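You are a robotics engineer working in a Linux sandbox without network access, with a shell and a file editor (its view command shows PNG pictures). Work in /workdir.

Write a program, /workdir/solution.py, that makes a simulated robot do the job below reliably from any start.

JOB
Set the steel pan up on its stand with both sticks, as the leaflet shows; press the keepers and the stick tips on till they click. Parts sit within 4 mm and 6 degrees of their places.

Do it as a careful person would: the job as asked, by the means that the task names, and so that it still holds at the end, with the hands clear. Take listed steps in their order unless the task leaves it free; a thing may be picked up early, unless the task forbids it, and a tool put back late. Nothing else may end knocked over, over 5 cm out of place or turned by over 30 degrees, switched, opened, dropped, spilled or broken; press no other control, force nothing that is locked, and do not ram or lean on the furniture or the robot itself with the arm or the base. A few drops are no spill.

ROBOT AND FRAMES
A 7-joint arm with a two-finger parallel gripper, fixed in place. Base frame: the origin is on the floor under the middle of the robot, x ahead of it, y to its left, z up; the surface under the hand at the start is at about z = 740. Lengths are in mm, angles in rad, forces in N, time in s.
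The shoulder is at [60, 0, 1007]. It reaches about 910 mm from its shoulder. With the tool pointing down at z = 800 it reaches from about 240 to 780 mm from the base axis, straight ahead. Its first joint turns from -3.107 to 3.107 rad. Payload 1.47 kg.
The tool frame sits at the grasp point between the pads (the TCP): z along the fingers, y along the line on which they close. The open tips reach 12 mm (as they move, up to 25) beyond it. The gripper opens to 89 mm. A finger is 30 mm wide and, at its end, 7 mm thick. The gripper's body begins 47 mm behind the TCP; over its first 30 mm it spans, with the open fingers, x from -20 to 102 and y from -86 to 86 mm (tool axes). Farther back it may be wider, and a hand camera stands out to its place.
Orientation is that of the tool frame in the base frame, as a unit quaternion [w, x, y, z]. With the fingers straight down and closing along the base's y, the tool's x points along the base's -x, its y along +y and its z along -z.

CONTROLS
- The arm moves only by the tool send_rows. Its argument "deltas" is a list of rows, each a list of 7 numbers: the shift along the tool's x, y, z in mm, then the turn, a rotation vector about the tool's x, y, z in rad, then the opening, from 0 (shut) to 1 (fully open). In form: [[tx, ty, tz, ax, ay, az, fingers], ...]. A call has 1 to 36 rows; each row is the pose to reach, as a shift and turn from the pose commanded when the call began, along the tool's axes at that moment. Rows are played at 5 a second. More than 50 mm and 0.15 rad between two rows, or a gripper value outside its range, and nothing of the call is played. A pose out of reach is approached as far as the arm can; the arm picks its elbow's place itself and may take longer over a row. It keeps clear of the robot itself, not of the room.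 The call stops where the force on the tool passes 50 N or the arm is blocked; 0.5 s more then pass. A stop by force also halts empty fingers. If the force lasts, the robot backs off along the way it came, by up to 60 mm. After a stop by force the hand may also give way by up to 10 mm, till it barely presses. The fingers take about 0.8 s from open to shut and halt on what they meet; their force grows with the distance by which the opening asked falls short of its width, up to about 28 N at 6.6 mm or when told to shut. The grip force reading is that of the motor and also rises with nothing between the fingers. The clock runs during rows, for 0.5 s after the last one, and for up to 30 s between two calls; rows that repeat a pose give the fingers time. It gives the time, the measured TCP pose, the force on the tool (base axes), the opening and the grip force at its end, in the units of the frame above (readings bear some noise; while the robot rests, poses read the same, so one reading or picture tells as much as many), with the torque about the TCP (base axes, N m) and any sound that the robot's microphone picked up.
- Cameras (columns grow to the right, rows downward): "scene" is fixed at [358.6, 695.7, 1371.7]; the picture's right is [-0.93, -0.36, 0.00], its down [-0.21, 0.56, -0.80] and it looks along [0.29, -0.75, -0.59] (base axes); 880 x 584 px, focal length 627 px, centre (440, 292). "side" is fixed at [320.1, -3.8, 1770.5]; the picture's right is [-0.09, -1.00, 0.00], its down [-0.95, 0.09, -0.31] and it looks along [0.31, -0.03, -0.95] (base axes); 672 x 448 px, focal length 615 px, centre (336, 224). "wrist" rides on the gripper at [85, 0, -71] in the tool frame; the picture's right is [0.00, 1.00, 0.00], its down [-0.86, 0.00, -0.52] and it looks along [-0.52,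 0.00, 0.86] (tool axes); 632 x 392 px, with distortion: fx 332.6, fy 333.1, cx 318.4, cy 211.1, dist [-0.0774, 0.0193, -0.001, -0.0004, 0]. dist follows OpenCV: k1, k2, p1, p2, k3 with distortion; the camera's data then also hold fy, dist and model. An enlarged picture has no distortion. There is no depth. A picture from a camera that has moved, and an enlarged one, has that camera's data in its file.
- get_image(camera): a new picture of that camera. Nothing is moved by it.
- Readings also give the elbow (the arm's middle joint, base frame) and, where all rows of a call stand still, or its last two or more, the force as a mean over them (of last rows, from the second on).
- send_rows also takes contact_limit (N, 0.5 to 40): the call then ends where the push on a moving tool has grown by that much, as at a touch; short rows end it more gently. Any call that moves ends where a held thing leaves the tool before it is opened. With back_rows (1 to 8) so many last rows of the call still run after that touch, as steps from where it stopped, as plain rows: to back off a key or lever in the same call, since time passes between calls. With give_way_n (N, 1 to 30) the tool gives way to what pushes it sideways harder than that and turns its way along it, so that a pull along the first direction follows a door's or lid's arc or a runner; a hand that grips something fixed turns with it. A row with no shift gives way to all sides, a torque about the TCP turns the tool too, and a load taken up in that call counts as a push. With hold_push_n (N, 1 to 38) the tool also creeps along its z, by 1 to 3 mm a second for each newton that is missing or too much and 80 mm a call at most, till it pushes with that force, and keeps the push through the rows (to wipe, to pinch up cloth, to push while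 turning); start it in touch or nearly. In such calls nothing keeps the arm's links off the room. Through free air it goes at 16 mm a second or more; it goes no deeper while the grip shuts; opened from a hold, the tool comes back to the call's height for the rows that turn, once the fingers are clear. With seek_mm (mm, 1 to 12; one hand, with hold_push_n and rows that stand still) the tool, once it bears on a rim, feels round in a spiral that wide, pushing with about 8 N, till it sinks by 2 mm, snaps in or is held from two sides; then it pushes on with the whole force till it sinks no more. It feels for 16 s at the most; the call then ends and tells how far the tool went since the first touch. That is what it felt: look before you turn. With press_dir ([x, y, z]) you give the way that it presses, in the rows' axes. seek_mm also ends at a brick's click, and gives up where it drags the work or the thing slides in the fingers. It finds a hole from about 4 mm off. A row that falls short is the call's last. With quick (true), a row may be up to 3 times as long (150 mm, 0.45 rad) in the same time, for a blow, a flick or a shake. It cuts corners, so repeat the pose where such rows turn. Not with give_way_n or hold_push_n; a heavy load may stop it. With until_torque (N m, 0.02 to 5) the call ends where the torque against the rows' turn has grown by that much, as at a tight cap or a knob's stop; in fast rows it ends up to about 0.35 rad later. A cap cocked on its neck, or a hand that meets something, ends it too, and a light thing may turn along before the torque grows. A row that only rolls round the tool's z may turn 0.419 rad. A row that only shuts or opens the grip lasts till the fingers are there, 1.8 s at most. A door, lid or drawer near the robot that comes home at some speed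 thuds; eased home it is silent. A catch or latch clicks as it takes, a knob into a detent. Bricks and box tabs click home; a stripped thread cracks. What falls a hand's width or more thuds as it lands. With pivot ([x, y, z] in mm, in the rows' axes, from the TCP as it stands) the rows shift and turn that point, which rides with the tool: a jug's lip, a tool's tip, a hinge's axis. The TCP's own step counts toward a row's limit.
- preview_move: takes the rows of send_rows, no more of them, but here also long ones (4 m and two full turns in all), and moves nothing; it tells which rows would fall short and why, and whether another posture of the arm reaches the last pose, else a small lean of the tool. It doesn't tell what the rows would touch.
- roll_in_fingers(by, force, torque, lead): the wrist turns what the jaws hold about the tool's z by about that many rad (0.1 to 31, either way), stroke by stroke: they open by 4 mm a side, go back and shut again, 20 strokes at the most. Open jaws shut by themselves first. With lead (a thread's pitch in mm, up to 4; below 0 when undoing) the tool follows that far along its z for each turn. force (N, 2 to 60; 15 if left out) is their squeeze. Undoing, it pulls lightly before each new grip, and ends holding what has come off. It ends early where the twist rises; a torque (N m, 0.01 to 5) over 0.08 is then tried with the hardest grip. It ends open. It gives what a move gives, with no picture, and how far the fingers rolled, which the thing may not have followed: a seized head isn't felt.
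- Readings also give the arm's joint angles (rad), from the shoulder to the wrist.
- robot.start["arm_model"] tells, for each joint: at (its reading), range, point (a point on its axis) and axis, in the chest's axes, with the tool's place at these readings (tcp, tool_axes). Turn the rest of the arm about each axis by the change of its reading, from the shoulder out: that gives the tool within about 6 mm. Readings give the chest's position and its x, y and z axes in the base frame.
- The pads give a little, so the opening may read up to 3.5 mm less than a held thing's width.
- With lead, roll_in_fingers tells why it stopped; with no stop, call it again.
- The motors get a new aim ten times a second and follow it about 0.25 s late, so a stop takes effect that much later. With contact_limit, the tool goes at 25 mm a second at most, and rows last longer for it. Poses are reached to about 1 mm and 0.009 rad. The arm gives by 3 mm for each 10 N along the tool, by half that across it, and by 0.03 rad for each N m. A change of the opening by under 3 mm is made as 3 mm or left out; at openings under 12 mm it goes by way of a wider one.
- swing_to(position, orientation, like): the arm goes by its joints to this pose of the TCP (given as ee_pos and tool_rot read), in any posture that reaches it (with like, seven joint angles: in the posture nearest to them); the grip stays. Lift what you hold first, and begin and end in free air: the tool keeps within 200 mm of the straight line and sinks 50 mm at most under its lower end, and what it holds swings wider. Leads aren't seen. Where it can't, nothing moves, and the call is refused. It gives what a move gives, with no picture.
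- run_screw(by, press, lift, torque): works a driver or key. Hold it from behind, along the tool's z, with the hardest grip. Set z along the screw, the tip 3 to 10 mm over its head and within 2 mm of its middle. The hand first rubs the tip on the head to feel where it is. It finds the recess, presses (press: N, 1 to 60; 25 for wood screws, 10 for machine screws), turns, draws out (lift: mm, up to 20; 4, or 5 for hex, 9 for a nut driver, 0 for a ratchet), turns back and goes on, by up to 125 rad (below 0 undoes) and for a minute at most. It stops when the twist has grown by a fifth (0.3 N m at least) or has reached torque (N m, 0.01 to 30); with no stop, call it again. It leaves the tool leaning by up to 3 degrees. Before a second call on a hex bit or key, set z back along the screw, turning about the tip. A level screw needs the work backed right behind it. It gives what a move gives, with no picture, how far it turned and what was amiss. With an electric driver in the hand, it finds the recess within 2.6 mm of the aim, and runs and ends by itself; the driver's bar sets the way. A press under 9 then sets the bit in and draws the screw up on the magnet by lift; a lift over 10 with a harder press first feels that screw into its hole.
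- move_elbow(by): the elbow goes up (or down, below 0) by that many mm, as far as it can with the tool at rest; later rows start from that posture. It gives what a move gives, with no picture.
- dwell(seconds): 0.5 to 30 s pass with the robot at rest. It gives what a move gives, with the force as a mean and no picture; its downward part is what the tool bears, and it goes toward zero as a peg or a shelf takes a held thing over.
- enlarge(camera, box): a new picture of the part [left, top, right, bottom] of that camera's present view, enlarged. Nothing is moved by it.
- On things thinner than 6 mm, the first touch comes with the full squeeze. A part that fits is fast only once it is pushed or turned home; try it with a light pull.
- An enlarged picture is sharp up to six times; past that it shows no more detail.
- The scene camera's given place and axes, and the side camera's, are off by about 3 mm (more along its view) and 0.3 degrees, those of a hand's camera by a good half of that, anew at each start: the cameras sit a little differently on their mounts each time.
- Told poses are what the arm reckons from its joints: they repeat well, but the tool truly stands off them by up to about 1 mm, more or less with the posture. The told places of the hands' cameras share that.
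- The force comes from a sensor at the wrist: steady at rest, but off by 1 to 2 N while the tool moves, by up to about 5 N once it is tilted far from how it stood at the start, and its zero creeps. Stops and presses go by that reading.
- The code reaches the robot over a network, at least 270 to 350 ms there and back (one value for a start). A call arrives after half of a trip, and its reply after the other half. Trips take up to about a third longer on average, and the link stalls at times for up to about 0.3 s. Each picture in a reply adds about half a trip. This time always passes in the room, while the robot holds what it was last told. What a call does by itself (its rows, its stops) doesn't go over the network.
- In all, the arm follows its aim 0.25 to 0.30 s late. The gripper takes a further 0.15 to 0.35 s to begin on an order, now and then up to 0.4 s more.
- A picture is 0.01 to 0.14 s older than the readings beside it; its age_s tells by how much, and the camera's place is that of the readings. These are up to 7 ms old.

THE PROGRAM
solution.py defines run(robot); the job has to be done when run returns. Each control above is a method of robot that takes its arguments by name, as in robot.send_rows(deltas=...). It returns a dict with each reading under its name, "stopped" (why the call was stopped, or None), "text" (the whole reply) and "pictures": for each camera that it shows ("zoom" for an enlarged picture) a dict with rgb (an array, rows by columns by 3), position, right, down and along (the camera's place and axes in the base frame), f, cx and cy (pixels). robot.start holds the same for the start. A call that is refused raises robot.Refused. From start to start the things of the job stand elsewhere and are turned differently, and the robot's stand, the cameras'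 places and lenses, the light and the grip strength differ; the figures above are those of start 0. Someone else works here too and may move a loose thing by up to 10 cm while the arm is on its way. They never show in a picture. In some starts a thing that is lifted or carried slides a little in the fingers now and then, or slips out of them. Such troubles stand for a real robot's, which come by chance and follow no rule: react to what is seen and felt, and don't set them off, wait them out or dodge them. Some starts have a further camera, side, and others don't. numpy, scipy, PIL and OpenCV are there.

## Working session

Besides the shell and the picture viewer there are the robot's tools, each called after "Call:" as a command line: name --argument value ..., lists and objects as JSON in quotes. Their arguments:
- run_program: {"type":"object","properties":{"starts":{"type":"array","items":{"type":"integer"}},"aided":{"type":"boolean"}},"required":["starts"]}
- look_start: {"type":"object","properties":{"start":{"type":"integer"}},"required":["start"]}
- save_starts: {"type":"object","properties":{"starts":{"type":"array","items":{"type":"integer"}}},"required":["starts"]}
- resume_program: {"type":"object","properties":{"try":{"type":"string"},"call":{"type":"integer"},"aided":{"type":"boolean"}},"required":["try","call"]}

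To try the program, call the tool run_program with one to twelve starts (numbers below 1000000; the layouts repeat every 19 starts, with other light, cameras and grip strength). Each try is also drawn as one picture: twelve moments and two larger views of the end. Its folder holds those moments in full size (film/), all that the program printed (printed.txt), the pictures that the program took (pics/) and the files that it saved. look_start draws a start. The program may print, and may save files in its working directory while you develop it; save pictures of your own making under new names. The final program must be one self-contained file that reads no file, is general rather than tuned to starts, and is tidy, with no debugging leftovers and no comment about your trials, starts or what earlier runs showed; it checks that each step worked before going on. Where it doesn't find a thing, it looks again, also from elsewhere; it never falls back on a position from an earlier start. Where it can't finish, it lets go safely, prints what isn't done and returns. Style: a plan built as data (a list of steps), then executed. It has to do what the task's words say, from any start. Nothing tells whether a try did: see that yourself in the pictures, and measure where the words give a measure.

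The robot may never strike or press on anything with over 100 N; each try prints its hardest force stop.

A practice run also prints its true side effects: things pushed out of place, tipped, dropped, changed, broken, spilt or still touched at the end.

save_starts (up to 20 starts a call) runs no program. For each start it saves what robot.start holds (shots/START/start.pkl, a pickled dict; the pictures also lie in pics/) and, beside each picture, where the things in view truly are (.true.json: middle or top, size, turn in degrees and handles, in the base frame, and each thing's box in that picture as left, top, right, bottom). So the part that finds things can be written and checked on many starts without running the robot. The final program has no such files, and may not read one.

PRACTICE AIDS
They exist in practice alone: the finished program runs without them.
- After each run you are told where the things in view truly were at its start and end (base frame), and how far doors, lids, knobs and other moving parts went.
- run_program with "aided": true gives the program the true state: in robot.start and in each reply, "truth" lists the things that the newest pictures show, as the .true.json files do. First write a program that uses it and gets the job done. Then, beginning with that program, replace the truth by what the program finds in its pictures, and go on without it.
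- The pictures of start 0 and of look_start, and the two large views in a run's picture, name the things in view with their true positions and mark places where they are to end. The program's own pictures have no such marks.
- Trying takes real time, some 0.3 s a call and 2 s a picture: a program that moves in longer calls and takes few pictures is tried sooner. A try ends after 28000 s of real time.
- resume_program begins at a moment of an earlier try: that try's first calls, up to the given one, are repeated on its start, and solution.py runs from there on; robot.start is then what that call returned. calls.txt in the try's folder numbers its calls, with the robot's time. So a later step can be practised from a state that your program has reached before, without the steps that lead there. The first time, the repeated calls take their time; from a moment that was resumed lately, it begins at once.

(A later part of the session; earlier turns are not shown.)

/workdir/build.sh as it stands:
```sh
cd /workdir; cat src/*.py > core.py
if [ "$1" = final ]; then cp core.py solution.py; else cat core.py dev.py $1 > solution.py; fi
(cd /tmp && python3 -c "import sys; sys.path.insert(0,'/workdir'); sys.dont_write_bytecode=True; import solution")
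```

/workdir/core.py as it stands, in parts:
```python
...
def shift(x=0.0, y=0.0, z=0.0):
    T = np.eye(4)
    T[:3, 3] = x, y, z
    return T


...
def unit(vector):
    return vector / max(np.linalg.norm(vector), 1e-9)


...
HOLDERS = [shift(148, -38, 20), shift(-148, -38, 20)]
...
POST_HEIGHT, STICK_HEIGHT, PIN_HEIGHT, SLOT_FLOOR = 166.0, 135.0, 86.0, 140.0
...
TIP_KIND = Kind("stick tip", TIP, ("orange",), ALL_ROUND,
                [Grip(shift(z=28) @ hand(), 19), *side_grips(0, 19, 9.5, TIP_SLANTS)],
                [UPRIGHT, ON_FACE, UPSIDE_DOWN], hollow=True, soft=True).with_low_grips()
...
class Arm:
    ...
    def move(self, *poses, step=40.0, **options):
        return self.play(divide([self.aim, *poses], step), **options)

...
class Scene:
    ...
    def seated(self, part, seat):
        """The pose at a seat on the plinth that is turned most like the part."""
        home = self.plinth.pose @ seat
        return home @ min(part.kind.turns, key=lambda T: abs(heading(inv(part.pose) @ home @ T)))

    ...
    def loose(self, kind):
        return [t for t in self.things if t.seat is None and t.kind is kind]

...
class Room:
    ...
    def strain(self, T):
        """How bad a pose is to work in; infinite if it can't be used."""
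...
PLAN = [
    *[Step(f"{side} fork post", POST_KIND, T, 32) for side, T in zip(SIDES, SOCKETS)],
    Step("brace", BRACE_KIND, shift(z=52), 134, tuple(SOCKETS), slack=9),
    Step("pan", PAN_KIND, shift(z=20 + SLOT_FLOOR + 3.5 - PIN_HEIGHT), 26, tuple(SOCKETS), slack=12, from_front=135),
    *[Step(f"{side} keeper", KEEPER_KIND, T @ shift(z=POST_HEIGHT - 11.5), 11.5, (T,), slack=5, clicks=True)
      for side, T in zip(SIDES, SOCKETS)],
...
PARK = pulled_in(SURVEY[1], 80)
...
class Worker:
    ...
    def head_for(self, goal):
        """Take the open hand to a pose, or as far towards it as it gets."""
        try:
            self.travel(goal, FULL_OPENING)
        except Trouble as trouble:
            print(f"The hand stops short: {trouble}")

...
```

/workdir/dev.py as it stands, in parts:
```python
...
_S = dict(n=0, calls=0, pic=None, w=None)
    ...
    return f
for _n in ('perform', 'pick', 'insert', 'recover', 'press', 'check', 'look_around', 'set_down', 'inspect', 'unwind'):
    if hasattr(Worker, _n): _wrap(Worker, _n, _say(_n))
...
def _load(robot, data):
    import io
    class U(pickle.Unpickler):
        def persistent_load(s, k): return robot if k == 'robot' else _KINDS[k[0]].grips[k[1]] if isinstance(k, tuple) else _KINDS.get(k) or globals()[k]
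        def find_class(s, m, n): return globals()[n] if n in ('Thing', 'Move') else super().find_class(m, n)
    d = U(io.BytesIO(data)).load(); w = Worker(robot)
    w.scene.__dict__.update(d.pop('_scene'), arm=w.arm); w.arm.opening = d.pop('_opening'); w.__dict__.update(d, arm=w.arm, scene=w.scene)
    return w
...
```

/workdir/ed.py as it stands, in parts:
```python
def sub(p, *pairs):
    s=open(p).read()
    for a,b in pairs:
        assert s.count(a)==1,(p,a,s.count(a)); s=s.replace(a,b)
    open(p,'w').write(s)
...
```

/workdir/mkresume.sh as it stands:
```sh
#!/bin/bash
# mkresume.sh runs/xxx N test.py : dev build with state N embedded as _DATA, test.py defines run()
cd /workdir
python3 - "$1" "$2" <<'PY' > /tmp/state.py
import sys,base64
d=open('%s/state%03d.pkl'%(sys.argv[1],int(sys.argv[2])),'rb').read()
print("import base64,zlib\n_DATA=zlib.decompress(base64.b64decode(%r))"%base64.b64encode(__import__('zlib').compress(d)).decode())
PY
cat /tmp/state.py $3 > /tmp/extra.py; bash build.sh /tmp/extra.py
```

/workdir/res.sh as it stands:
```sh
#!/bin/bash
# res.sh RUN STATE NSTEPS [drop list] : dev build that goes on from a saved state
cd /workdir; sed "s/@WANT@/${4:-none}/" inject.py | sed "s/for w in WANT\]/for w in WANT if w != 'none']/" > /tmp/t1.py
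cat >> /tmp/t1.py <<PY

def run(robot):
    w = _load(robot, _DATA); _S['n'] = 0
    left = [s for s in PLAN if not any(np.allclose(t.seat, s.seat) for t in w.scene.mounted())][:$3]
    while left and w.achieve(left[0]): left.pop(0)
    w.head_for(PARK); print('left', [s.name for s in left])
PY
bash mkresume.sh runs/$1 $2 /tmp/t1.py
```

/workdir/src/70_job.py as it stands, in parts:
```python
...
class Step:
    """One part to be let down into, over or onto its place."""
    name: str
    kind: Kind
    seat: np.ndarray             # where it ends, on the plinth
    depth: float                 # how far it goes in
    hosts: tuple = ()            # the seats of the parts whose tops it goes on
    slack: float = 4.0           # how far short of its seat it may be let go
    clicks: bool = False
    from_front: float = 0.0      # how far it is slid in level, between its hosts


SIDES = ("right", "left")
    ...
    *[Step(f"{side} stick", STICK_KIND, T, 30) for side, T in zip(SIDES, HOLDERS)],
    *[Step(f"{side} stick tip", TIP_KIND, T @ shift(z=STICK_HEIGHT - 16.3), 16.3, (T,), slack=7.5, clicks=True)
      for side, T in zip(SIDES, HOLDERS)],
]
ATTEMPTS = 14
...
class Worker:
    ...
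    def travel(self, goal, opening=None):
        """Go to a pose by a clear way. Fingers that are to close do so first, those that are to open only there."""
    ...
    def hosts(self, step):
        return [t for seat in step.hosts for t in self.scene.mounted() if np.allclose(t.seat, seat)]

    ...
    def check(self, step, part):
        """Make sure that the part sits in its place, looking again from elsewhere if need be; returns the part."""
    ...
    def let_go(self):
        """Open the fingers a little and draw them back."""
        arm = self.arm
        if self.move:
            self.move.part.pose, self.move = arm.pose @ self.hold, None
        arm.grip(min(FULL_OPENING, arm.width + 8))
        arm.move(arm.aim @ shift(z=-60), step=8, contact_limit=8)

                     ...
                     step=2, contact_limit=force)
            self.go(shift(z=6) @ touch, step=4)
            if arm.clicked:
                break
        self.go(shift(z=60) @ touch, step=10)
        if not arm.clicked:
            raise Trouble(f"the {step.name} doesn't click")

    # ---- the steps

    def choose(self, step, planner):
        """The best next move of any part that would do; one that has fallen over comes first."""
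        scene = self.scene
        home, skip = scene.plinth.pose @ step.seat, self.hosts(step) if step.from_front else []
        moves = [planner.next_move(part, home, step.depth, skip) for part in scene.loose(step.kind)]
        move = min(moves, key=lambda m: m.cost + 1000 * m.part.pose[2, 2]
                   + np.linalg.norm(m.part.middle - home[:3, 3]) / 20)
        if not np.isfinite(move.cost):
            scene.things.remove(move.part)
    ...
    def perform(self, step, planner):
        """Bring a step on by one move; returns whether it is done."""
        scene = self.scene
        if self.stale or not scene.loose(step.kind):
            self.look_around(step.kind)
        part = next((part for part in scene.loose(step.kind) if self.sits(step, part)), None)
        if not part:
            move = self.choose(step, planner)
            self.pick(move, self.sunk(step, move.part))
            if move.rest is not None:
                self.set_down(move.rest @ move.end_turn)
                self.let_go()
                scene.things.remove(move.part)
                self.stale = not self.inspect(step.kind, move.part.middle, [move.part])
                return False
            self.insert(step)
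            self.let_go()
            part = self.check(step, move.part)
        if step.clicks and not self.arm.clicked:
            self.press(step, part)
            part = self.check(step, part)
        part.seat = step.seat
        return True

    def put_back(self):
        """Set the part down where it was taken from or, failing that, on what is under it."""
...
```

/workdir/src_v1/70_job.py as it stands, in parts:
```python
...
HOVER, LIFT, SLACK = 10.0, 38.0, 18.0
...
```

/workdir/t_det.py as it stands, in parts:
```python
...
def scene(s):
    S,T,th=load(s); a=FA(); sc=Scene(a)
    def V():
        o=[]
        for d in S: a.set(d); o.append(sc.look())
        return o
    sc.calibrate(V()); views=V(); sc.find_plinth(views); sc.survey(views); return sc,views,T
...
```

```bash
cd /workdir; cat src/50_scene.py src/55_strays.py
```

```text
# ---------------------------------------------------------------- knowing where things are

CELL = 2.5
GRID = np.stack(np.meshgrid(np.arange(250, 950, CELL), np.arange(-620, 620, CELL), indexing="ij"), -1)
LYING_FLAT = (3, 3, 0.5, 0.002, 0.002, 0.04)
STANDING_LOOSE = (1.2, 1.2, 0.5, 0.012, 0.012, 0.03)


def cells_of(points):
    """The grid's indices of the cells under these points."""
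    index = np.rint((points[..., :2] - GRID[0, 0]) / CELL).astype(int)
    return tuple(np.moveaxis(np.clip(index, 0, np.array(GRID.shape[:2]) - 1), -1, 0))


def top_view(views, labels, z, colours):
    """How surely each cell of the grid, taken at height z, shows one of the colours."""
    points = np.c_[GRID.reshape(-1, 2), np.full(GRID.size // 2, z)]
    votes, total = 0.0, 1e-3
    for view, image in zip(views, labels):
        found = view.labels_at(points, image)
        rays = points - view.pose[:3, 3]
        weight = (rays[:, 2] ** 2 / np.sum(rays ** 2, 1)) ** 4 * (found != UNSEEN)
        votes = votes + weight * np.array([np.isin(found, codes(c)) for c in colours])
        total = total + weight
    return (votes / total).reshape(-1, *GRID.shape[:2]).astype(np.float32)


def likely_poses(kind, views, labels, table):
    """Upright poses on the table, best first, at which the outline of a kind of thing fits its colour."""
    like, bare = top_view(views, labels, table + 0.8 * kind.shape.solids[0].high[2], [kind.colours, ["table"]])
    radius = np.linalg.norm(kind.shape.points[:, :2], axis=1).max()
    yaws = np.zeros(1) if kind in (PAN_KIND, TIP_KIND) else np.arange(0, np.pi, 6 / radius)
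    half, scores = int(radius / CELL) + 7, []
    for yaw in yaws:
        inside = np.zeros((2 * half + 1,) * 2, np.uint8)
        for quad in apply(turn(z=yaw), kind.shape.points)[kind.shape.quads][..., 1::-1]:
            cv2.fillConvexPoly(inside, np.rint((quad / CELL + half) * 16).astype(np.int32), 1, shift=4)
        ring = cv2.dilate(inside, np.ones((11, 11), np.uint8)) - cv2.dilate(inside, np.ones((5, 5), np.uint8))
        scores.append(cv2.filter2D(like - bare, -1, inside / inside.sum())
                      + cv2.filter2D(bare, -1, ring / ring.sum()) - 1)
    score, best = np.max(scores, 0), np.argmax(scores, 0)
    for _ in range(4):
        cell = np.unravel_index(score.argmax(), score.shape)
        if score[cell] < 0.15:
            return
        yield shift(*GRID[cell], table) @ turn(z=yaws[best[cell]])
        score[np.linalg.norm(GRID - GRID[cell], axis=2) < max(15, 0.3 * radius)] = -1


class Scene:
    """The wrist camera, and the things that it has found."""

    def __init__(self, arm):
        self.arm = arm
        self.error = np.eye(4)       # of the camera's told pose on the hand
        self.mount = None            # its true pose there
        self.things = []
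        self.plinth = None
        self.table = 740.0
        self.clutter = np.zeros((0, 3))
        self.ground = np.zeros(GRID.shape[:2], bool)     # the cells that are known to be table

    def look(self):
        view = View(self.arm.robot.get_image(camera="wrist")["pictures"]["wrist"])
        view.tool, view.opening = self.arm.pose, self.arm.width
        view.mount = self.mount = self.error @ inv(view.tool) @ view.pose
        view.pose = view.tool @ view.mount
        view.covers = [(Shape(*fingers(view.opening).solids, knuckles(view.opening)[0]), inv(view.mount))]
        return view

    def calibrate(self, views):
        """Find how the camera truly sits on the hand, from the fingers in its pictures."""
        def error(x):
            return views[0].mount @ twist(x) @ inv(views[0].mount)

        for view in views:
            view.covers = []
        x, support, _ = align([(view, fingers(view.opening), ()) for view in views],
                              lambda x: [inv(error(x) @ view.mount) for view in views], [1, 1, 2, .002, .002, .002], 4)
        if support > 0.5:
            self.error = error(x) @ self.error

    def fit(self, thing, views, spread, reach, frame=None):
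        """Fit a thing to the views; returns its new pose and, as align does, how well they bear it out.

        spread is how far it may have shifted and turned, in the given frame or else in its own."""
        frame = thing.pose if frame is None else frame
        local = inv(frame) @ thing.pose
        items = [(view, thing.kind.shape, [(other.kind.shape, inv(view.pose) @ other.pose)
                                           for other in self.things if other is not thing]) for view in views]
        x, support, merit = align(items, lambda x: [inv(view.pose) @ frame @ twist(x) @ local for view in views],
                                  spread, reach, thing.kind.colours)
        pose = frame @ twist(x) @ local
        if len(thing.kind.turns) > 2:
            pose = pose @ turn(z=-heading(inv(thing.pose) @ pose))
        return pose, support, merit

    def shows(self, thing, views):
        """The share of a thing's visible surface that has its colour in the views."""
        found = []
        for view in views:
            points = apply(thing.pose, thing.kind.shape.skin[1])
            points = points[::1 + len(points) // 300]
            for other in self.things:
                if other is not thing:
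                    points = points[~other.kind.shape.hides(inv(view.pose) @ other.pose, apply(inv(view.pose), points))]
            found.append(view.labels_at(points))
        return colour_share(found, thing.kind.colours)

    def locate(self, thing, views, spread, reach, frame=None, least=0.55):
        """Bring a thing's pose up to date if the views show it near there, and tell whether they do."""
        before = thing.pose
        thing.pose, support, _ = self.fit(thing, views, spread, reach, frame)
        if support < least or self.shows(thing, views) < np.interp(support, (0.55, 0.85, 0.9), (0.5, 0.2, 0)):
            thing.pose = before
            return False
        if thing is self.plinth:
            thing.pose = shift(*thing.pose[:2, 3], self.table) @ turn(z=heading(thing.pose))
            for part in self.mounted():
                part.pose = thing.pose @ inv(before) @ part.pose
        return True

    def seated(self, part, seat):
        """The pose at a seat on the plinth that is turned most like the part."""
        home = self.plinth.pose @ seat
        return home @ min(part.kind.turns, key=lambda T: abs(heading(inv(part.pose) @ home @ T)))

    def mounted(self):
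        return [t for t in self.things if t.seat is not None]

    def loose(self, kind):
        return [t for t in self.things if t.seat is None and t.kind is kind]

    def missing(self, kind):
        return sum(t.kind is kind for t in self.things) < COUNTS.get(kind, 1)

    def unexplained(self, views, wholly=True):
        """The views' colour labels with the known things blanked, wholly or but for what may lie on their bodies."""
        images = [view.labels.copy() for view in views]
        for view, image in zip(views, images):
            for thing in self.things:
                for number, solid in enumerate(thing.kind.shape.solids):
                    mask = view.mask(solid, inv(view.pose) @ thing.pose, 2)
                    if not wholly and number == 0:
                        mask &= np.isin(image, codes(thing.kind.colours))
                    image[mask] = UNSEEN
        return images

    def search(self, kind, views):
        """Add the missing things of a kind that stand upright on the table."""
        height = 3 if kind in (PLINTH_KIND, PAN_KIND) else 0.7
        spread = (4, 4, height, 0.002, 0.002, 0.04 if kind.shape.size > 100 else 0.2)
        for pose in likely_poses(kind, views, self.unexplained(views), self.table) if self.missing(kind) else ():
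            tried = [Thing(kind, pose @ turn(z=a * DEG)) for a in range(0, 360, 2 if kind is PAN_KIND else 180)]
            thing = max(tried, key=lambda t: t.mark_shown(views) if kind.mark else self.fit(t, views, spread, 9)[2])
            if self.missing(kind) and self.locate(thing, views, spread, 9):
                self.things.append(thing)

    def search_rack(self, views):
        """Add the rack, and the posts and sticks that stand in it."""
        self.things = [t for t in self.things if not t.racked]
        self.search(RACK_KIND, views)
        for rack, (kind, seats) in product(self.loose(RACK_KIND), RACK_SEATS.items()):
            for seat in seats:
                thing = Thing(kind, rack.pose @ seat)
                if self.missing(kind) and self.locate(thing, views, STANDING_LOOSE, 4):
                    self.things.append(thing)

    def map_clutter(self, views):
        """Take whatever is neither table nor a known thing for a steep heap to keep away from."""
        images = [view.labels.copy() for view in views]
        for image, blanked in zip(images, self.unexplained(views)):
            image[image != blanked] = COLOURS.index("table")
        bare, other = top_view(views, images, self.table, [["table"], COLOURS[1:-1]])
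        self.ground[1:-1, 1:-1] = ndimage.binary_fill_holes(self.ground | (bare > 0.05))[1:-1, 1:-1]
        height = 1.5 * CELL * ndimage.distance_transform_edt(bare < 0.05)
        keep = (height > 10) & (height < 260) & ndimage.maximum_filter(other > 0.95, 41)
        keep[np.arange(len(keep)) % 4 > 0] = keep[:, np.arange(keep.shape[1]) % 4 > 0] = False
        self.clutter = np.c_[GRID[keep], self.table + height[keep]]

    def find_plinth(self, views):
        """Find the plinth, with what is mounted on it, where it was or else anywhere."""
        if self.plinth and self.locate(self.plinth, views, LYING_FLAT, 8):
            return True
        parts, others = self.mounted(), [t for t in self.things if t.seat is None and t is not self.plinth]
        self.things = []
        self.search(PLINTH_KIND, views)
        found = bool(self.things)
        if found:
            self.plinth = self.things[0]
            self.table = self.plinth.pose[2, 3] if abs(self.plinth.pose[2, 3] - self.table) > 4 else self.table
            for part in parts:
                part.pose = self.plinth.pose @ part.seat
        self.things = [self.plinth, *parts, *others] if self.plinth else []
        return found

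    def survey(self, views):
        """Keep the things that are still where they were; at first, find them as they are laid out."""
        for thing in [t for t in self.things if t.seat is None and t is not self.plinth and not t.racked]:
            if not self.locate(thing, views, (1, 1, 0.3, 0.002, 0.002, 0.01), 4, shift(*thing.middle)):
                self.things.remove(thing)
        if self.missing(RACK_KIND):
            self.search_rack(views)
        if not self.ground.any():
            for kind in (PAN_KIND, BRACE_KIND, KEEPER_KIND, TIP_KIND):
                self.search(kind, views)
        self.map_clutter(views)

    def obstacles(self, *skip):
        points = [apply(t.pose, t.kind.shape.skin[0]) for t in self.things if t not in skip]
        return np.concatenate([self.clutter, *points])

    def hidden(self, points, camera):
        """The share of the points that known things hide from a camera."""
        local = apply(inv(camera), points)
        return np.any([t.kind.shape.hides(inv(camera) @ t.pose, local) for t in self.things], 0).mean()

    def clearance(self, points=np.zeros((0, 3))):
        """How far each cell is from the table's edge and from the points."""
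        free = self.ground.copy()
        free[cells_of(points)] = False
        return CELL * ndimage.distance_transform_edt(free)


# ---------------------------------------------------------------- things that have fallen or been moved

def patches(scene, kind, views):
    """The middles of the patches in space that show a kind's colours and belong to nothing known.

    Those of about its size come first, and those with the bare table all round them."""
    cells, heights = GRID[::2, ::2], np.arange(6, 150, 8)
    points = np.stack(np.broadcast_arrays(cells[..., :1], cells[..., 1:], scene.table + heights), -1)
    found = np.array([view.labels_at(points.reshape(-1, 3), image).reshape(points.shape[:3])
                      for view, image in zip(views, scene.unexplained(views, False))])
    hits = np.isin(found, codes(kind.colours)).sum(0)
    misses = (found != UNSEEN).sum(0) - hits
    inland = scene.clearance()[::2, ::2, None]
    weight = np.where(hits > 1, hits >= 3 * misses, 0.3 * (hits > misses) * (heights == heights[0])) * (inland > 0)
    groups, count = ndimage.label(weight > 0, np.ones((3, 3, 3)))
    sizes, plain = [ndimage.sum(w, groups, np.arange(1, count + 1)) for w in (weight, weight * (inland > heights))]
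    usual = len(kind.shape.skin[0]) * np.clip(kind.shape.size / 12, 3, 7) ** 2 / 80
    merits = np.minimum(sizes, usual ** 2 / sizes) * (0.05 + plain / sizes) * (sizes > usual / 25)
    for group in np.argsort(-merits)[:5]:
        if merits[group]:
            yield np.average(points[groups == group + 1], 0, weight[groups == group + 1])


def outline_fits(scene, kind, centre, views):
    """Some poses near a point, best first, in which a kind of thing stays within its colours in all the views."""
    rng, maps = np.random.default_rng(0), []
    for view, image in zip(views, scene.unexplained(views, False)):
        own, shared, unseen = [ndimage.distance_transform_edt(~np.isin(labels, codes(colours))) for labels, colours in
                               ((image, kind.colours), (view.labels, kind.colours), (image, ["unseen"]))]
        maps.append(np.minimum.reduce([own, shared + 1.5, unseen + 4]))
    inner = [Shape(solid).skin[1] for solid in kind.shape.solids]
    sample = np.concatenate([rng.choice(points, 20 if number else 50) for number, points in enumerate(inner)])
    sample -= kind.shape.middle
    rests = {id(rest): rest for rest in (UPRIGHT, *kind.rests)}.values()
    starts = np.array([shift(*centre) @ turn(z=a * DEG) @ rest for rest in rests for a in range(0, 360, 30)])

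    def misfit(poses):
        points = np.einsum("nij,kj->nki", poses[:, :3, :3], sample) + poses[:, None, :3, 3]
        cost = np.maximum(scene.table - points[..., 2], 0).max(1)
        cost += 60 / kind.shape.size * (1 - np.sum(poses[:, 2, :3] * starts[:, 2, :3], 1)) * 20
        for view, distance in zip(views, maps):
            pixels = np.clip(np.rint(view.project(points.reshape(-1, 3))), 0, view.size - 1).astype(int)
            scale = np.linalg.norm(centre - view.pose[:3, 3]) / view.focal[0]
            off = np.where(view.inside(pixels, 1), distance[pixels[:, 1], pixels[:, 0]], 4) * scale
            cost += np.sqrt(1 + off).reshape(len(poses), -1).mean(1) * 6 / len(views)
        return cost

    poses, costs = starts.copy(), misfit(starts)
    for size in np.geomspace(1, 0.04, 400):
        step = rng.normal(size=6) * (rng.random(6) < 0.5) * ([5 + kind.shape.size / 15] * 3 + [0.25] * 3)
        tried = poses @ twist(step * size)
        new = misfit(tried)
        poses[new < costs], costs = tried[new < costs], np.minimum(new, costs)
    kept = []
    for pose in poses[np.argsort(costs)]:
        if all(np.trace((inv(other) @ pose @ T)[:3, :3]) < 2.3 for other in kept for T in kind.turns):
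            kept.append(pose)
    return [pose @ shift(*-kind.shape.middle) for pose in kept[:8]]


def settled(thing, table):
    """A thing's pose with a face exactly level, and exactly on the table, if it is nearly so."""
    pose, middle = thing.pose, thing.middle
    if len(thing.kind.turns) > 2:
        pose = pose @ turn(z=np.arctan2(-pose[2, 1], -pose[2, 0]))
    face = pose[:3, :3] @ unit(np.rint(pose[2, :3]))
    if np.linalg.norm(np.cross(face, UP)) * thing.kind.shape.size < 4:
        pose = shift(*middle) @ turn(*np.cross(face, UP)) @ shift(*-middle) @ pose
    height = apply(pose, thing.kind.shape.points)[:, 2].min() - table
    return shift(z=-height) @ pose if height < 2.5 else pose


def judged(scene, thing, views, favour=1.0):
    """Fit a thing that may lie in any way; returns whether the views bear it out, and how well."""
    kind = thing.kind
    for spread in (3, 1.5):
        spreads = spread * np.repeat([1, min(0.06, 2 / kind.shape.size)], 3)
        thing.pose, support, merit = scene.fit(thing, views, spreads, 3 * spread, shift(*thing.middle))
    merit *= favour + 0.1 * thing.pose[2, 2]
    if kind.mark:
        merit *= 1 + thing.mark_shown(views)
    if kind.hollow:
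        merit *= 1 + 1.5 * thing.hollow_shown(views)
    return support > 0.7 and merit > 10 and scene.shows(thing, views) > 0.5, merit


def identify(scene, kind, centre, views, expected=()):
    """The thing near a point, as expected or in whatever way it lies, or None if the views don't bear one out."""
    verdicts = {thing: judged(scene, thing, views, 1.2) for thing in expected}
    for _ in range(3):
        things = [Thing(kind, pose) for pose in outline_fits(scene, kind, centre, views)]
        verdicts |= {thing: judged(scene, thing, views) for thing in things}
        thing = max(verdicts, key=verdicts.get)
        if np.linalg.norm(thing.middle - centre) < 15 or verdicts[thing][1] < 0:
            break
        centre = thing.middle
    twin = Thing(kind, thing.upended)
    verdicts[twin] = judged(scene, twin, views)
    thing = max(verdicts, key=verdicts.get)
    thing.pose = settled(thing, scene.table)
    return thing if verdicts[thing][0] else None
```

```bash
cd /workdir; cp -r src /tmp/src_ctx10; python3 - <<'PY'
from ed import sub
sub('src/70_job.py',
("""    clicks: bool = False
    from_front""", """    clicks: bool = False
    lean: float = np.inf         # how far aside it may end on a host that has play, before that is stood upright
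    from_front"""),
("""    *[Step(f"{side} stick tip", TIP_KIND, T @ shift(z=STICK_HEIGHT - 16.3), 16.3, (T,), slack=7.5, clicks=True)
      for side, T in zip(SIDES, HOLDERS)],
""", """    *[Step(f"{side} stick tip", TIP_KIND, T @ shift(z=STICK_HEIGHT - 16.3), 16.3, (T,), slack=7.5, clicks=True,
           lean=2.2) for side, T in zip(SIDES, HOLDERS)],
"""),
("""    # ---- the steps

""", """    def straighten(self, step, part):
        \"\"\"If a part stands aside, close the fingers loosely round its proper place; returns whether that was done.\"\"\"
        seat, grip = self.scene.seated(part, step.seat), part.kind.grips[0]
        aside = (part.pose - seat)[:2, 3]
        if np.linalg.norm(aside) < step.lean:
            return False
        room = self.room(grip.width + 18, part, *self.hosts(step))
        tool = min((seat @ spin @ grip.pose for spin in part.kind.turns),
                   key=lambda T: room.strain(T) - 100 * abs(unit(aside) @ T[:2, 1]))
        self.travel(shift(z=LIFT) @ tool, grip.width + 18)
        if not self.arm.move(tool, step=3, contact_limit=4):
            self.arm.grip(grip.width)
        self.let_go()
        return True

    # ---- the steps

"""),
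("""            part = self.check(step, part)
        part.seat = step.seat
""", """            part = self.check(step, part)
        if self.straighten(step, part):
            part = self.check(step, part)
        part.seat = step.seat
"""))
PY
sed -i "s/'inspect', 'unwind'):/'inspect', 'unwind', 'straighten'):/" dev.py
for r in 052_start1027 051_start1020 052_start1025 060_start236; do echo $r; grep -E "^STATE|^PERFORM" runs/$r/log.txt | tail -4; done; ./res.sh 052_start1027 191 1
```

```text
052_start1027
STATE 172 insert
STATE 182 perform
PERFORM left stick tip  cpu 29
STATE 191 insert
051_start1020
STATE 169 insert
STATE 179 perform
PERFORM left stick tip  cpu 30
STATE 187 insert
052_start1025
STATE 167 insert
STATE 183 perform
PERFORM left stick tip  cpu 30
STATE 191 insert
060_start236
PERFORM left stick tip  cpu 42
STATE 308 perform
PERFORM left stick tip  cpu 57
STATE 317 insert
```

```bash
cd /workdir; ./res.sh 052_start1027 182 1; tail -8 solution.py | cut -c1-150
```

```text
    return 'dropped'
_wrap(Arm, 'play', _iplay)

def run(robot):
    w = _load(robot, _DATA); _S['n'] = 0
    left = [s for s in PLAN if not any(np.allclose(t.seat, s.seat) for t in w.scene.mounted())][:1]
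    while left and w.achieve(left[0]): left.pop(0)
    w.head_for(PARK); print('left', [s.name for s in left])
```

Call:
resume_program --try "052_start1027" --call 182

```text
start 1027: the program ran to its end; ended at 497 s after 29 calls; force stops 0; side effects: none; picture: runs/061_start1027/film.png
truly, at the start (base frame, mm): steel pan plinth middle [577.0, -22.0, 766.0], turned -81.0 degrees; yellow fork post middle [710.0, 399.0, 835.0], turned -100.0 degrees; pan stick middle [689.0, 276.0, 819.0], turned -100.0 degrees; yellow fork post middle [700.0, 340.0, 835.0], turned -100.0 degrees; pan stick middle [679.0, 222.0, 819.0], turned -100.0 degrees; green brace middle [708.0, -10.0, 746.0], turned -92.0 degrees; steel pan middle [612.0, -389.0, 791.0], turned 11.0 degrees; black keeper middle [511.0, 409.0, 748.0], turned -86.0 degrees; orange stick tip middle [533.0, 281.0, 750.0], turned -91.0 degrees; black keeper middle [483.0, 229.0, 748.0], turned -53.0 degrees; orange stick tip middle [556.0, 228.0, 750.0], turned -119.0 degrees
truly, at the end (base frame, mm): steel pan plinth middle [577.0, -22.0, 766.0], turned -81.0 degrees; yellow fork post middle [559.0, 88.0, 843.0], turned -81.0 degrees; pan stick middle [516.0, 118.0, 827.0], turned -141.0 degrees; yellow fork post middle [595.0, -133.0, 843.0], turned -81.0 degrees; pan stick middle [564.0, -174.0, 827.0], turned -81.0 degrees; green brace middle [578.0, -22.0, 798.0], turned 99.0 degrees; steel pan middle [577.0, -22.0, 869.0], turned 99.0 degrees; black keeper middle [559.0, 88.0, 923.0], turned -81.0 degrees; orange stick tip middle [516.0, 118.0, 889.0], turned -171.0 degrees; black keeper middle [595.0, -133.0, 923.0], turned -81.0 degrees; orange stick tip middle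 [564.0, -174.0, 890.0], turned -111.0 degrees
left []
```

```bash
cd /workdir; sed -n '/^PRESS/,$p' runs/061_start1027/log.txt | cut -c1-190; grep -E "SITS|PUSHED" runs/061_start1027/log.txt
```

```text
PRESS left stick tip  cpu 3
  mv 475s [517.1, 117.3, 971.8] F [-0.6, 0.3, 0.3] M [-0.04, -0.08, 0.0] w 0.0 22.6 j [ 0.   0.2 -0.   1.1  1.1]  
  err [-0.5 -0.1 -0.4] [-0.1  -0.46  0.25]
  route [[517, 118, 962], [516, 118, 953], [515, 119, 943]] gap 15
  mv 478s [515.2, 118.8, 941.9] F [-0.2, 0.0, 0.4] M [-0.01, -0.04, 0.01] w 0.0 22.8 j [ 0.   0.2 -0.   1.  -0. ]  
  err [-0.2 -0.1 -0.9] [ 0.03 -0.23 -0.29]
  mv 482s [518.8, 119.7, 929.1] F [-0.9, 0.0, 2.3] M [-0.03, -0.12, 0.0] w 0.0 22.3 j [ 0.   0.2 -0.   1.   0. ] stopped in row 17: touch 
  mv 484s [515.0, 118.7, 932.8] F [-0.7, 0.2, 0.4] M [-0.03, -0.09, 0.0] w 0.0 22.6 j [ 0.   0.2 -0.   1.  -0. ]  
  err [-0.4 -0.2 -1. ] [-0.01  0.11 -0.17]
  mv 489s [521.7, 120.2, 924.2] F [-1.2, 0.3, 3.6] M [-0.08, -0.11, 0.0] w 0.0 23.1 j [ 0.   0.2 -0.   0.9  0. ] stopped in row 22: touch ['heard: snap']
  mv 490s [515.3, 118.6, 932.2] F [-0.5, 0.5, 0.7] M [-0.07, -0.07, 0.0] w 0.0 22.5 j [ 0.   0.2 -0.   1.  -0. ]  
  err [-0.1 -0.3 -1.6] [ 0.11  0.01 -0.06]
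  mv 492s [515.5, 118.8, 987.2] F [-0.5, 0.0, 0.6] M [0.0, -0.07, 0.0] w 0.0 23.0 j [ 0.   0.2  0.   1.2 -0. ]  
  err [ 0.1 -0.1 -0.6] [ 0.23  0.03 -0.06]
CHECK left stick tip  cpu 3
  see [6] plinth OK [-0.3 -1.2 -0.1] [ 0.  -0.  -0.2] sup 0.98 col 0.75 at [576.8 -23.  740. ]
  see [6] stick tip OK [-0.7 -0.1  0.6] [ 0.1 -0.1  0. ] sup 1.00 col 0.96 at [516.  117.9 879.3]
  SITS left stick tip True [-0.7 -0.1  0.6] [ 0.1 -0.1  0. ]
STRAIGHTEN left stick tip  cpu 3
  route [[490, 0, 1080]] gap 30
  mv 495s [489.3, -0.1, 1079.9] F [-1.2, 0.4, 1.4] M [-0.05, -0.07, -0.03] w 0.0 22.8 j [-0.1  0.   0.   0.8 -0. ]  
  err [-0.7 -0.1 -0.1] [ 0.11 -0.09  0.03]
  mv 497s [490.0, 0.6, 1079.5] F [-0.9, 0.3, 1.0] M [-0.04, -0.06, -0.02] w 88.8 0.1 j [-0.1  0.1  0.   0.8 -0. ]  
  err [ 0.2  0.6 -0.5] [-0.03 -0.07 -0.01]
  PUSHED True 4.9
  SITS left stick tip True [-2.4 -0.2  3.7] [ 0.  -0.1  0. ]
  SITS left stick tip True [-0.7 -0.1  0.6] [ 0.1 -0.1  0. ]
```

```bash
cd /workdir; cat > /tmp/t2.py <<'PY'

def run(robot):
    w = _load(robot, _DATA); _S['n'] = 0
    w.arm.opening = 0 if w.arm.width < 3 else w.arm.width
    step = PLAN[-1]; part = w.scene.loose(TIP_KIND)[0]
    part = w.check(step, part)
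    if w.straighten(step, part): part = w.check(step, part)
    part.seat = step.seat
    w.head_for(PARK)
PY
for r in 052_start1027 051_start1020 052_start1025 060_start236; do echo $r; tail -5 runs/$r/calls.txt; done; bash mkresume.sh runs/052_start1027 182 /tmp/t2.py
```

```text
052_start1027
207 490.9 s send_rows
208 492.9 s send_rows
209 493.2 s get_image
210 495.4 s send_rows
211 497.5 s send_rows
051_start1020
203 489.3 s send_rows
204 491.4 s send_rows
205 491.7 s get_image
206 494.1 s send_rows
207 496.4 s send_rows
052_start1025
199 483.4 s send_rows
200 486.8 s send_rows
201 487.2 s get_image
202 490.7 s send_rows
203 492.8 s send_rows
060_start236
333 826.3 s send_rows
334 828.4 s send_rows
335 828.8 s get_image
336 831.1 s send_rows
337 833.4 s send_rows
```

Call:
resume_program --try "052_start1027" --call 208

```text
start 1027: the program ran to its end; ended at 515 s after 10 calls; force stops 0; side effects: none; picture: runs/062_start1027/film.png
truly, at the start (base frame, mm): steel pan plinth middle [577.0, -22.0, 766.0], turned -81.0 degrees; yellow fork post middle [710.0, 399.0, 835.0], turned -100.0 degrees; pan stick middle [689.0, 276.0, 819.0], turned -100.0 degrees; yellow fork post middle [700.0, 340.0, 835.0], turned -100.0 degrees; pan stick middle [679.0, 222.0, 819.0], turned -100.0 degrees; green brace middle [708.0, -10.0, 746.0], turned -92.0 degrees; steel pan middle [612.0, -389.0, 791.0], turned 11.0 degrees; black keeper middle [511.0, 409.0, 748.0], turned -86.0 degrees; orange stick tip middle [533.0, 281.0, 750.0], turned -91.0 degrees; black keeper middle [483.0, 229.0, 748.0], turned -53.0 degrees; orange stick tip middle [556.0, 228.0, 750.0], turned -119.0 degrees
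truly, at the end (base frame, mm): steel pan plinth middle [577.0, -22.0, 766.0], turned -81.0 degrees; yellow fork post middle [559.0, 88.0, 843.0], turned -81.0 degrees; pan stick middle [516.0, 118.0, 827.0], turned -141.0 degrees; yellow fork post middle [595.0, -133.0, 843.0], turned -81.0 degrees; pan stick middle [564.0, -174.0, 827.0], turned -81.0 degrees; green brace middle [578.0, -22.0, 798.0], turned 99.0 degrees; steel pan middle [577.0, -22.0, 869.0], turned 99.0 degrees; black keeper middle [559.0, 88.0, 923.0], turned -81.0 degrees; orange stick tip middle [516.0, 118.0, 889.0], turned -172.0 degrees; black keeper middle [595.0, -133.0, 923.0], turned -81.0 degrees; orange stick tip middle [564.0, -174.0, 890.0], turned -111.0 degrees
```

```bash
cd /workdir; ls runs | tail -3; cut -c1-190 runs/062_start1027/log.txt
```

```text
060_start238
061_start1027
062_start1027
  mv 493s [515.1, 118.9, 987.3] F [-1.1, 0.5, 0.3] M [-0.07, -0.15, 0.0] w 0.0 22.9 j [ 0.   0.2  0.   1.2 -0. ]  
CHECK left stick tip  cpu 1
  see [1] plinth OK [ 0.3 -0.9 -0.1] [ 0.  -0.  -0.2] sup 0.96 col 0.75 at [576.7 -23.  740. ]
  see [1] stick tip OK [-2.5 -1.2 -2.2] [ 0.1  0.1 -0. ] sup 1.00 col 0.95 at [518.8 118.4 876.5]
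  SITS left stick tip True [-2.5 -1.2 -2.2] [ 0.1  0.1 -0. ]
STRAIGHTEN left stick tip  cpu 1
  route [[515, 118, 970], [516, 118, 954], [516, 117, 937]] gap 14
  mv 497s [516.6, 117.6, 936.5] F [-1.4, -0.1, 0.7] M [0.01, -0.21, 0.0] w 0.0 22.6 j [ 0.1  0.2 -0.   1.   1.4]  
  err [ 0.3  0.2 -0.2] [-0.    0.   -0.35]
  mv 499s [517.1, 117.4, 936.5] F [-0.8, 0.4, 0.5] M [-0.06, -0.13, 0.0] w 36.8 0.0 j [ 0.1  0.2 -0.   1.   1.4]  
  err [ 0.7 -0.  -0.1] [ 0.   -0.   -0.34]
  mv 502s [516.7, 117.6, 906.4] F [-0.5, 0.1, 0.7] M [-0.01, -0.06, 0.0] w 36.8 0.0 j [ 0.1  0.2 -0.   0.9  1.4]  
  err [ 0.4  0.2 -0.3] [-0.    0.    0.07]
  mv 503s [516.8, 117.6, 906.4] F [-0.5, 0.1, 0.7] M [-0.01, -0.06, 0.0] w 18.8 0.0 j [ 0.1  0.2 -0.   0.9  1.4]  
  err [ 0.4  0.2 -0.2] [-0.    0.    0.05]
  mv 505s [516.8, 117.6, 906.4] F [-0.7, 0.2, 0.7] M [-0.02, -0.08, 0.0] w 26.8 0.0 j [ 0.1  0.2 -0.   0.9  1.4]  
  err [ 0.3  0.1 -0.1] [-0.    0.    0.03]
  mv 508s [516.2, 117.4, 967.0] F [-0.5, 0.2, 0.8] M [-0.03, -0.09, 0.0] w 26.8 0.0 j [ 0.1  0.2 -0.   1.1  1.4]  
  err [-0.4 -0.1  0.5] [-0.    0.    0.02]
CHECK left stick tip  cpu 1
  see [2] plinth OK [ 0.2  0.7 -0.1] [ 0. -0. -0.] sup 0.88 col 0.57 at [577.4 -23.  740. ]
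  see [2] stick tip OK [ 1.4 -0.2  0.2] [ 0.   0.1 -0. ] sup 1.00 col 0.93 at [515.6 117.7 878.9]
  SITS left stick tip True [ 1.4 -0.2  0.2] [ 0.   0.1 -0. ]
  route [[508, 78, 1004], [499, 39, 1042], [490, 0, 1080]] gap 23
  mv 512s [489.9, -0.2, 1080.1] F [-0.9, 0.5, 0.3] M [-0.07, -0.1, -0.04] w 26.8 0.0 j [ 0.2 -0.1 -0.1  0.8  0.1]  
  err [-0.1 -0.2  0.1] [-0.08  0.02 -0.14]
  mv 515s [490.1, 0.3, 1080.2] F [-1.0, 0.3, 0.6] M [-0.03, -0.1, -0.01] w 88.8 0.1 j [ 0.2 -0.1 -0.1  0.8  0.1]  
  err [0.1 0.4 0.2] [-0.06  0.01 -0.1 ]
```

```bash
cd /workdir; bash mkresume.sh runs/051_start1020 179 /tmp/t2.py
```

```text
(no output)
```

Call:
resume_program --try "051_start1020" --call 204

```text
start 1020: the program ran to its end; ended at 514 s after 10 calls; force stops 0; side effects: none; picture: runs/063_start1020/film.png
truly, at the start (base frame, mm): steel pan plinth middle [587.0, -62.0, 766.0], turned -109.0 degrees; yellow fork post middle [721.0, 369.0, 835.0], turned -100.0 degrees; pan stick middle [700.0, 246.0, 819.0], turned -100.0 degrees; yellow fork post middle [711.0, 310.0, 835.0], turned -100.0 degrees; pan stick middle [691.0, 192.0, 819.0], turned -100.0 degrees; green brace middle [754.0, -86.0, 746.0], turned -94.0 degrees; steel pan middle [636.0, -376.0, 791.0], turned -8.0 degrees; black keeper middle [503.0, 346.0, 748.0], turned -119.0 degrees; orange stick tip middle [515.0, 282.0, 750.0], turned -109.0 degrees; black keeper middle [559.0, 222.0, 748.0], turned -62.0 degrees; orange stick tip middle [614.0, 212.0, 750.0], turned -67.0 degrees
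truly, at the end (base frame, mm): steel pan plinth middle [587.0, -62.0, 766.0], turned -109.0 degrees; yellow fork post middle [625.0, 44.0, 843.0], turned -109.0 degrees; pan stick middle [600.0, 90.0, 827.0], turned -169.0 degrees; yellow fork post middle [551.0, -167.0, 843.0], turned -109.0 degrees; pan stick middle [502.0, -189.0, 827.0], turned -109.0 degrees; green brace middle [588.0, -62.0, 798.0], turned 71.0 degrees; steel pan middle [588.0, -61.0, 869.0], turned 71.0 degrees; black keeper middle [625.0, 44.0, 923.0], turned -109.0 degrees; orange stick tip middle [600.0, 90.0, 889.0], turned -59.0 degrees; black keeper middle [551.0, -167.0, 923.0], turned 71.0 degrees; orange stick tip middle [502.0, -189.0, 890.0], turned -85.0 degrees
```

```bash
cd /workdir; grep -E "SITS|STRAIGHTEN|stopped|TROUBLE" runs/063_start1020/log.txt | cut -c1-190; bash build.sh final; awk 'length>120' solution.py; grep -n -E "pickle|log\(|_DATA|open\(" solution.py; wc -l solution.py; python3 -m pyflakes solution.py 2>&1 | head; sed -n 1,40p solution.py
```

```text
  SITS left stick tip True [-2.7 -0.4 -1.6] [-0.  0.  0.]
STRAIGHTEN left stick tip  cpu 1
  SITS left stick tip True [ 0.2 -0.1  0.2] [ 0.1  0.1 -0. ]
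212:        light = np.log(cv2.blur(self.rgb, (3, 3)) + 6)
230:        return ndimage.map_coordinates(np.log(self.rgb.max(2) + 6), self.project(points).T[::-1], order=1)
1715 solution.py
python3.13: No module named pyflakes
"""Set the steel pan up on its stand, with both sticks.

PLAN lists the parts in the leaflet's order, each with its place on the plinth. For each step the robot finds the part
with its wrist camera, by fitting a model of it to the edges in the pictures, chooses a grip and a clear way, lets the
part down into its place, presses it till it clicks if it is of that sort, and looks whether it sits there. A part
that has been moved or has fallen is looked for again, and laid down in between if it has to be taken another way.

Lengths are in mm, angles in rad, forces in N; a pose is a 4 x 4 matrix, in the base frame unless it says otherwise.
"""
from dataclasses import dataclass, replace
from functools import cache, cached_property
from itertools import product

import cv2
import numpy as np
from scipy import ndimage
from scipy.spatial.transform import Rotation

DEG = np.pi / 180
UP = np.array([0.0, 0.0, 1.0])
inv = np.linalg.inv


# ---------------------------------------------------------------- poses

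def shift(x=0.0, y=0.0, z=0.0):
    T = np.eye(4)
    T[:3, 3] = x, y, z
    return T


def turn(x=0.0, y=0.0, z=0.0):
    T = np.eye(4)
    T[:3, :3] = Rotation.from_rotvec([x, y, z]).as_matrix()
    return T


def twist(v):
    """The pose given by a shift and a rotation vector."""
    return shift(*v[:3]) @ turn(*v[3:6])
```

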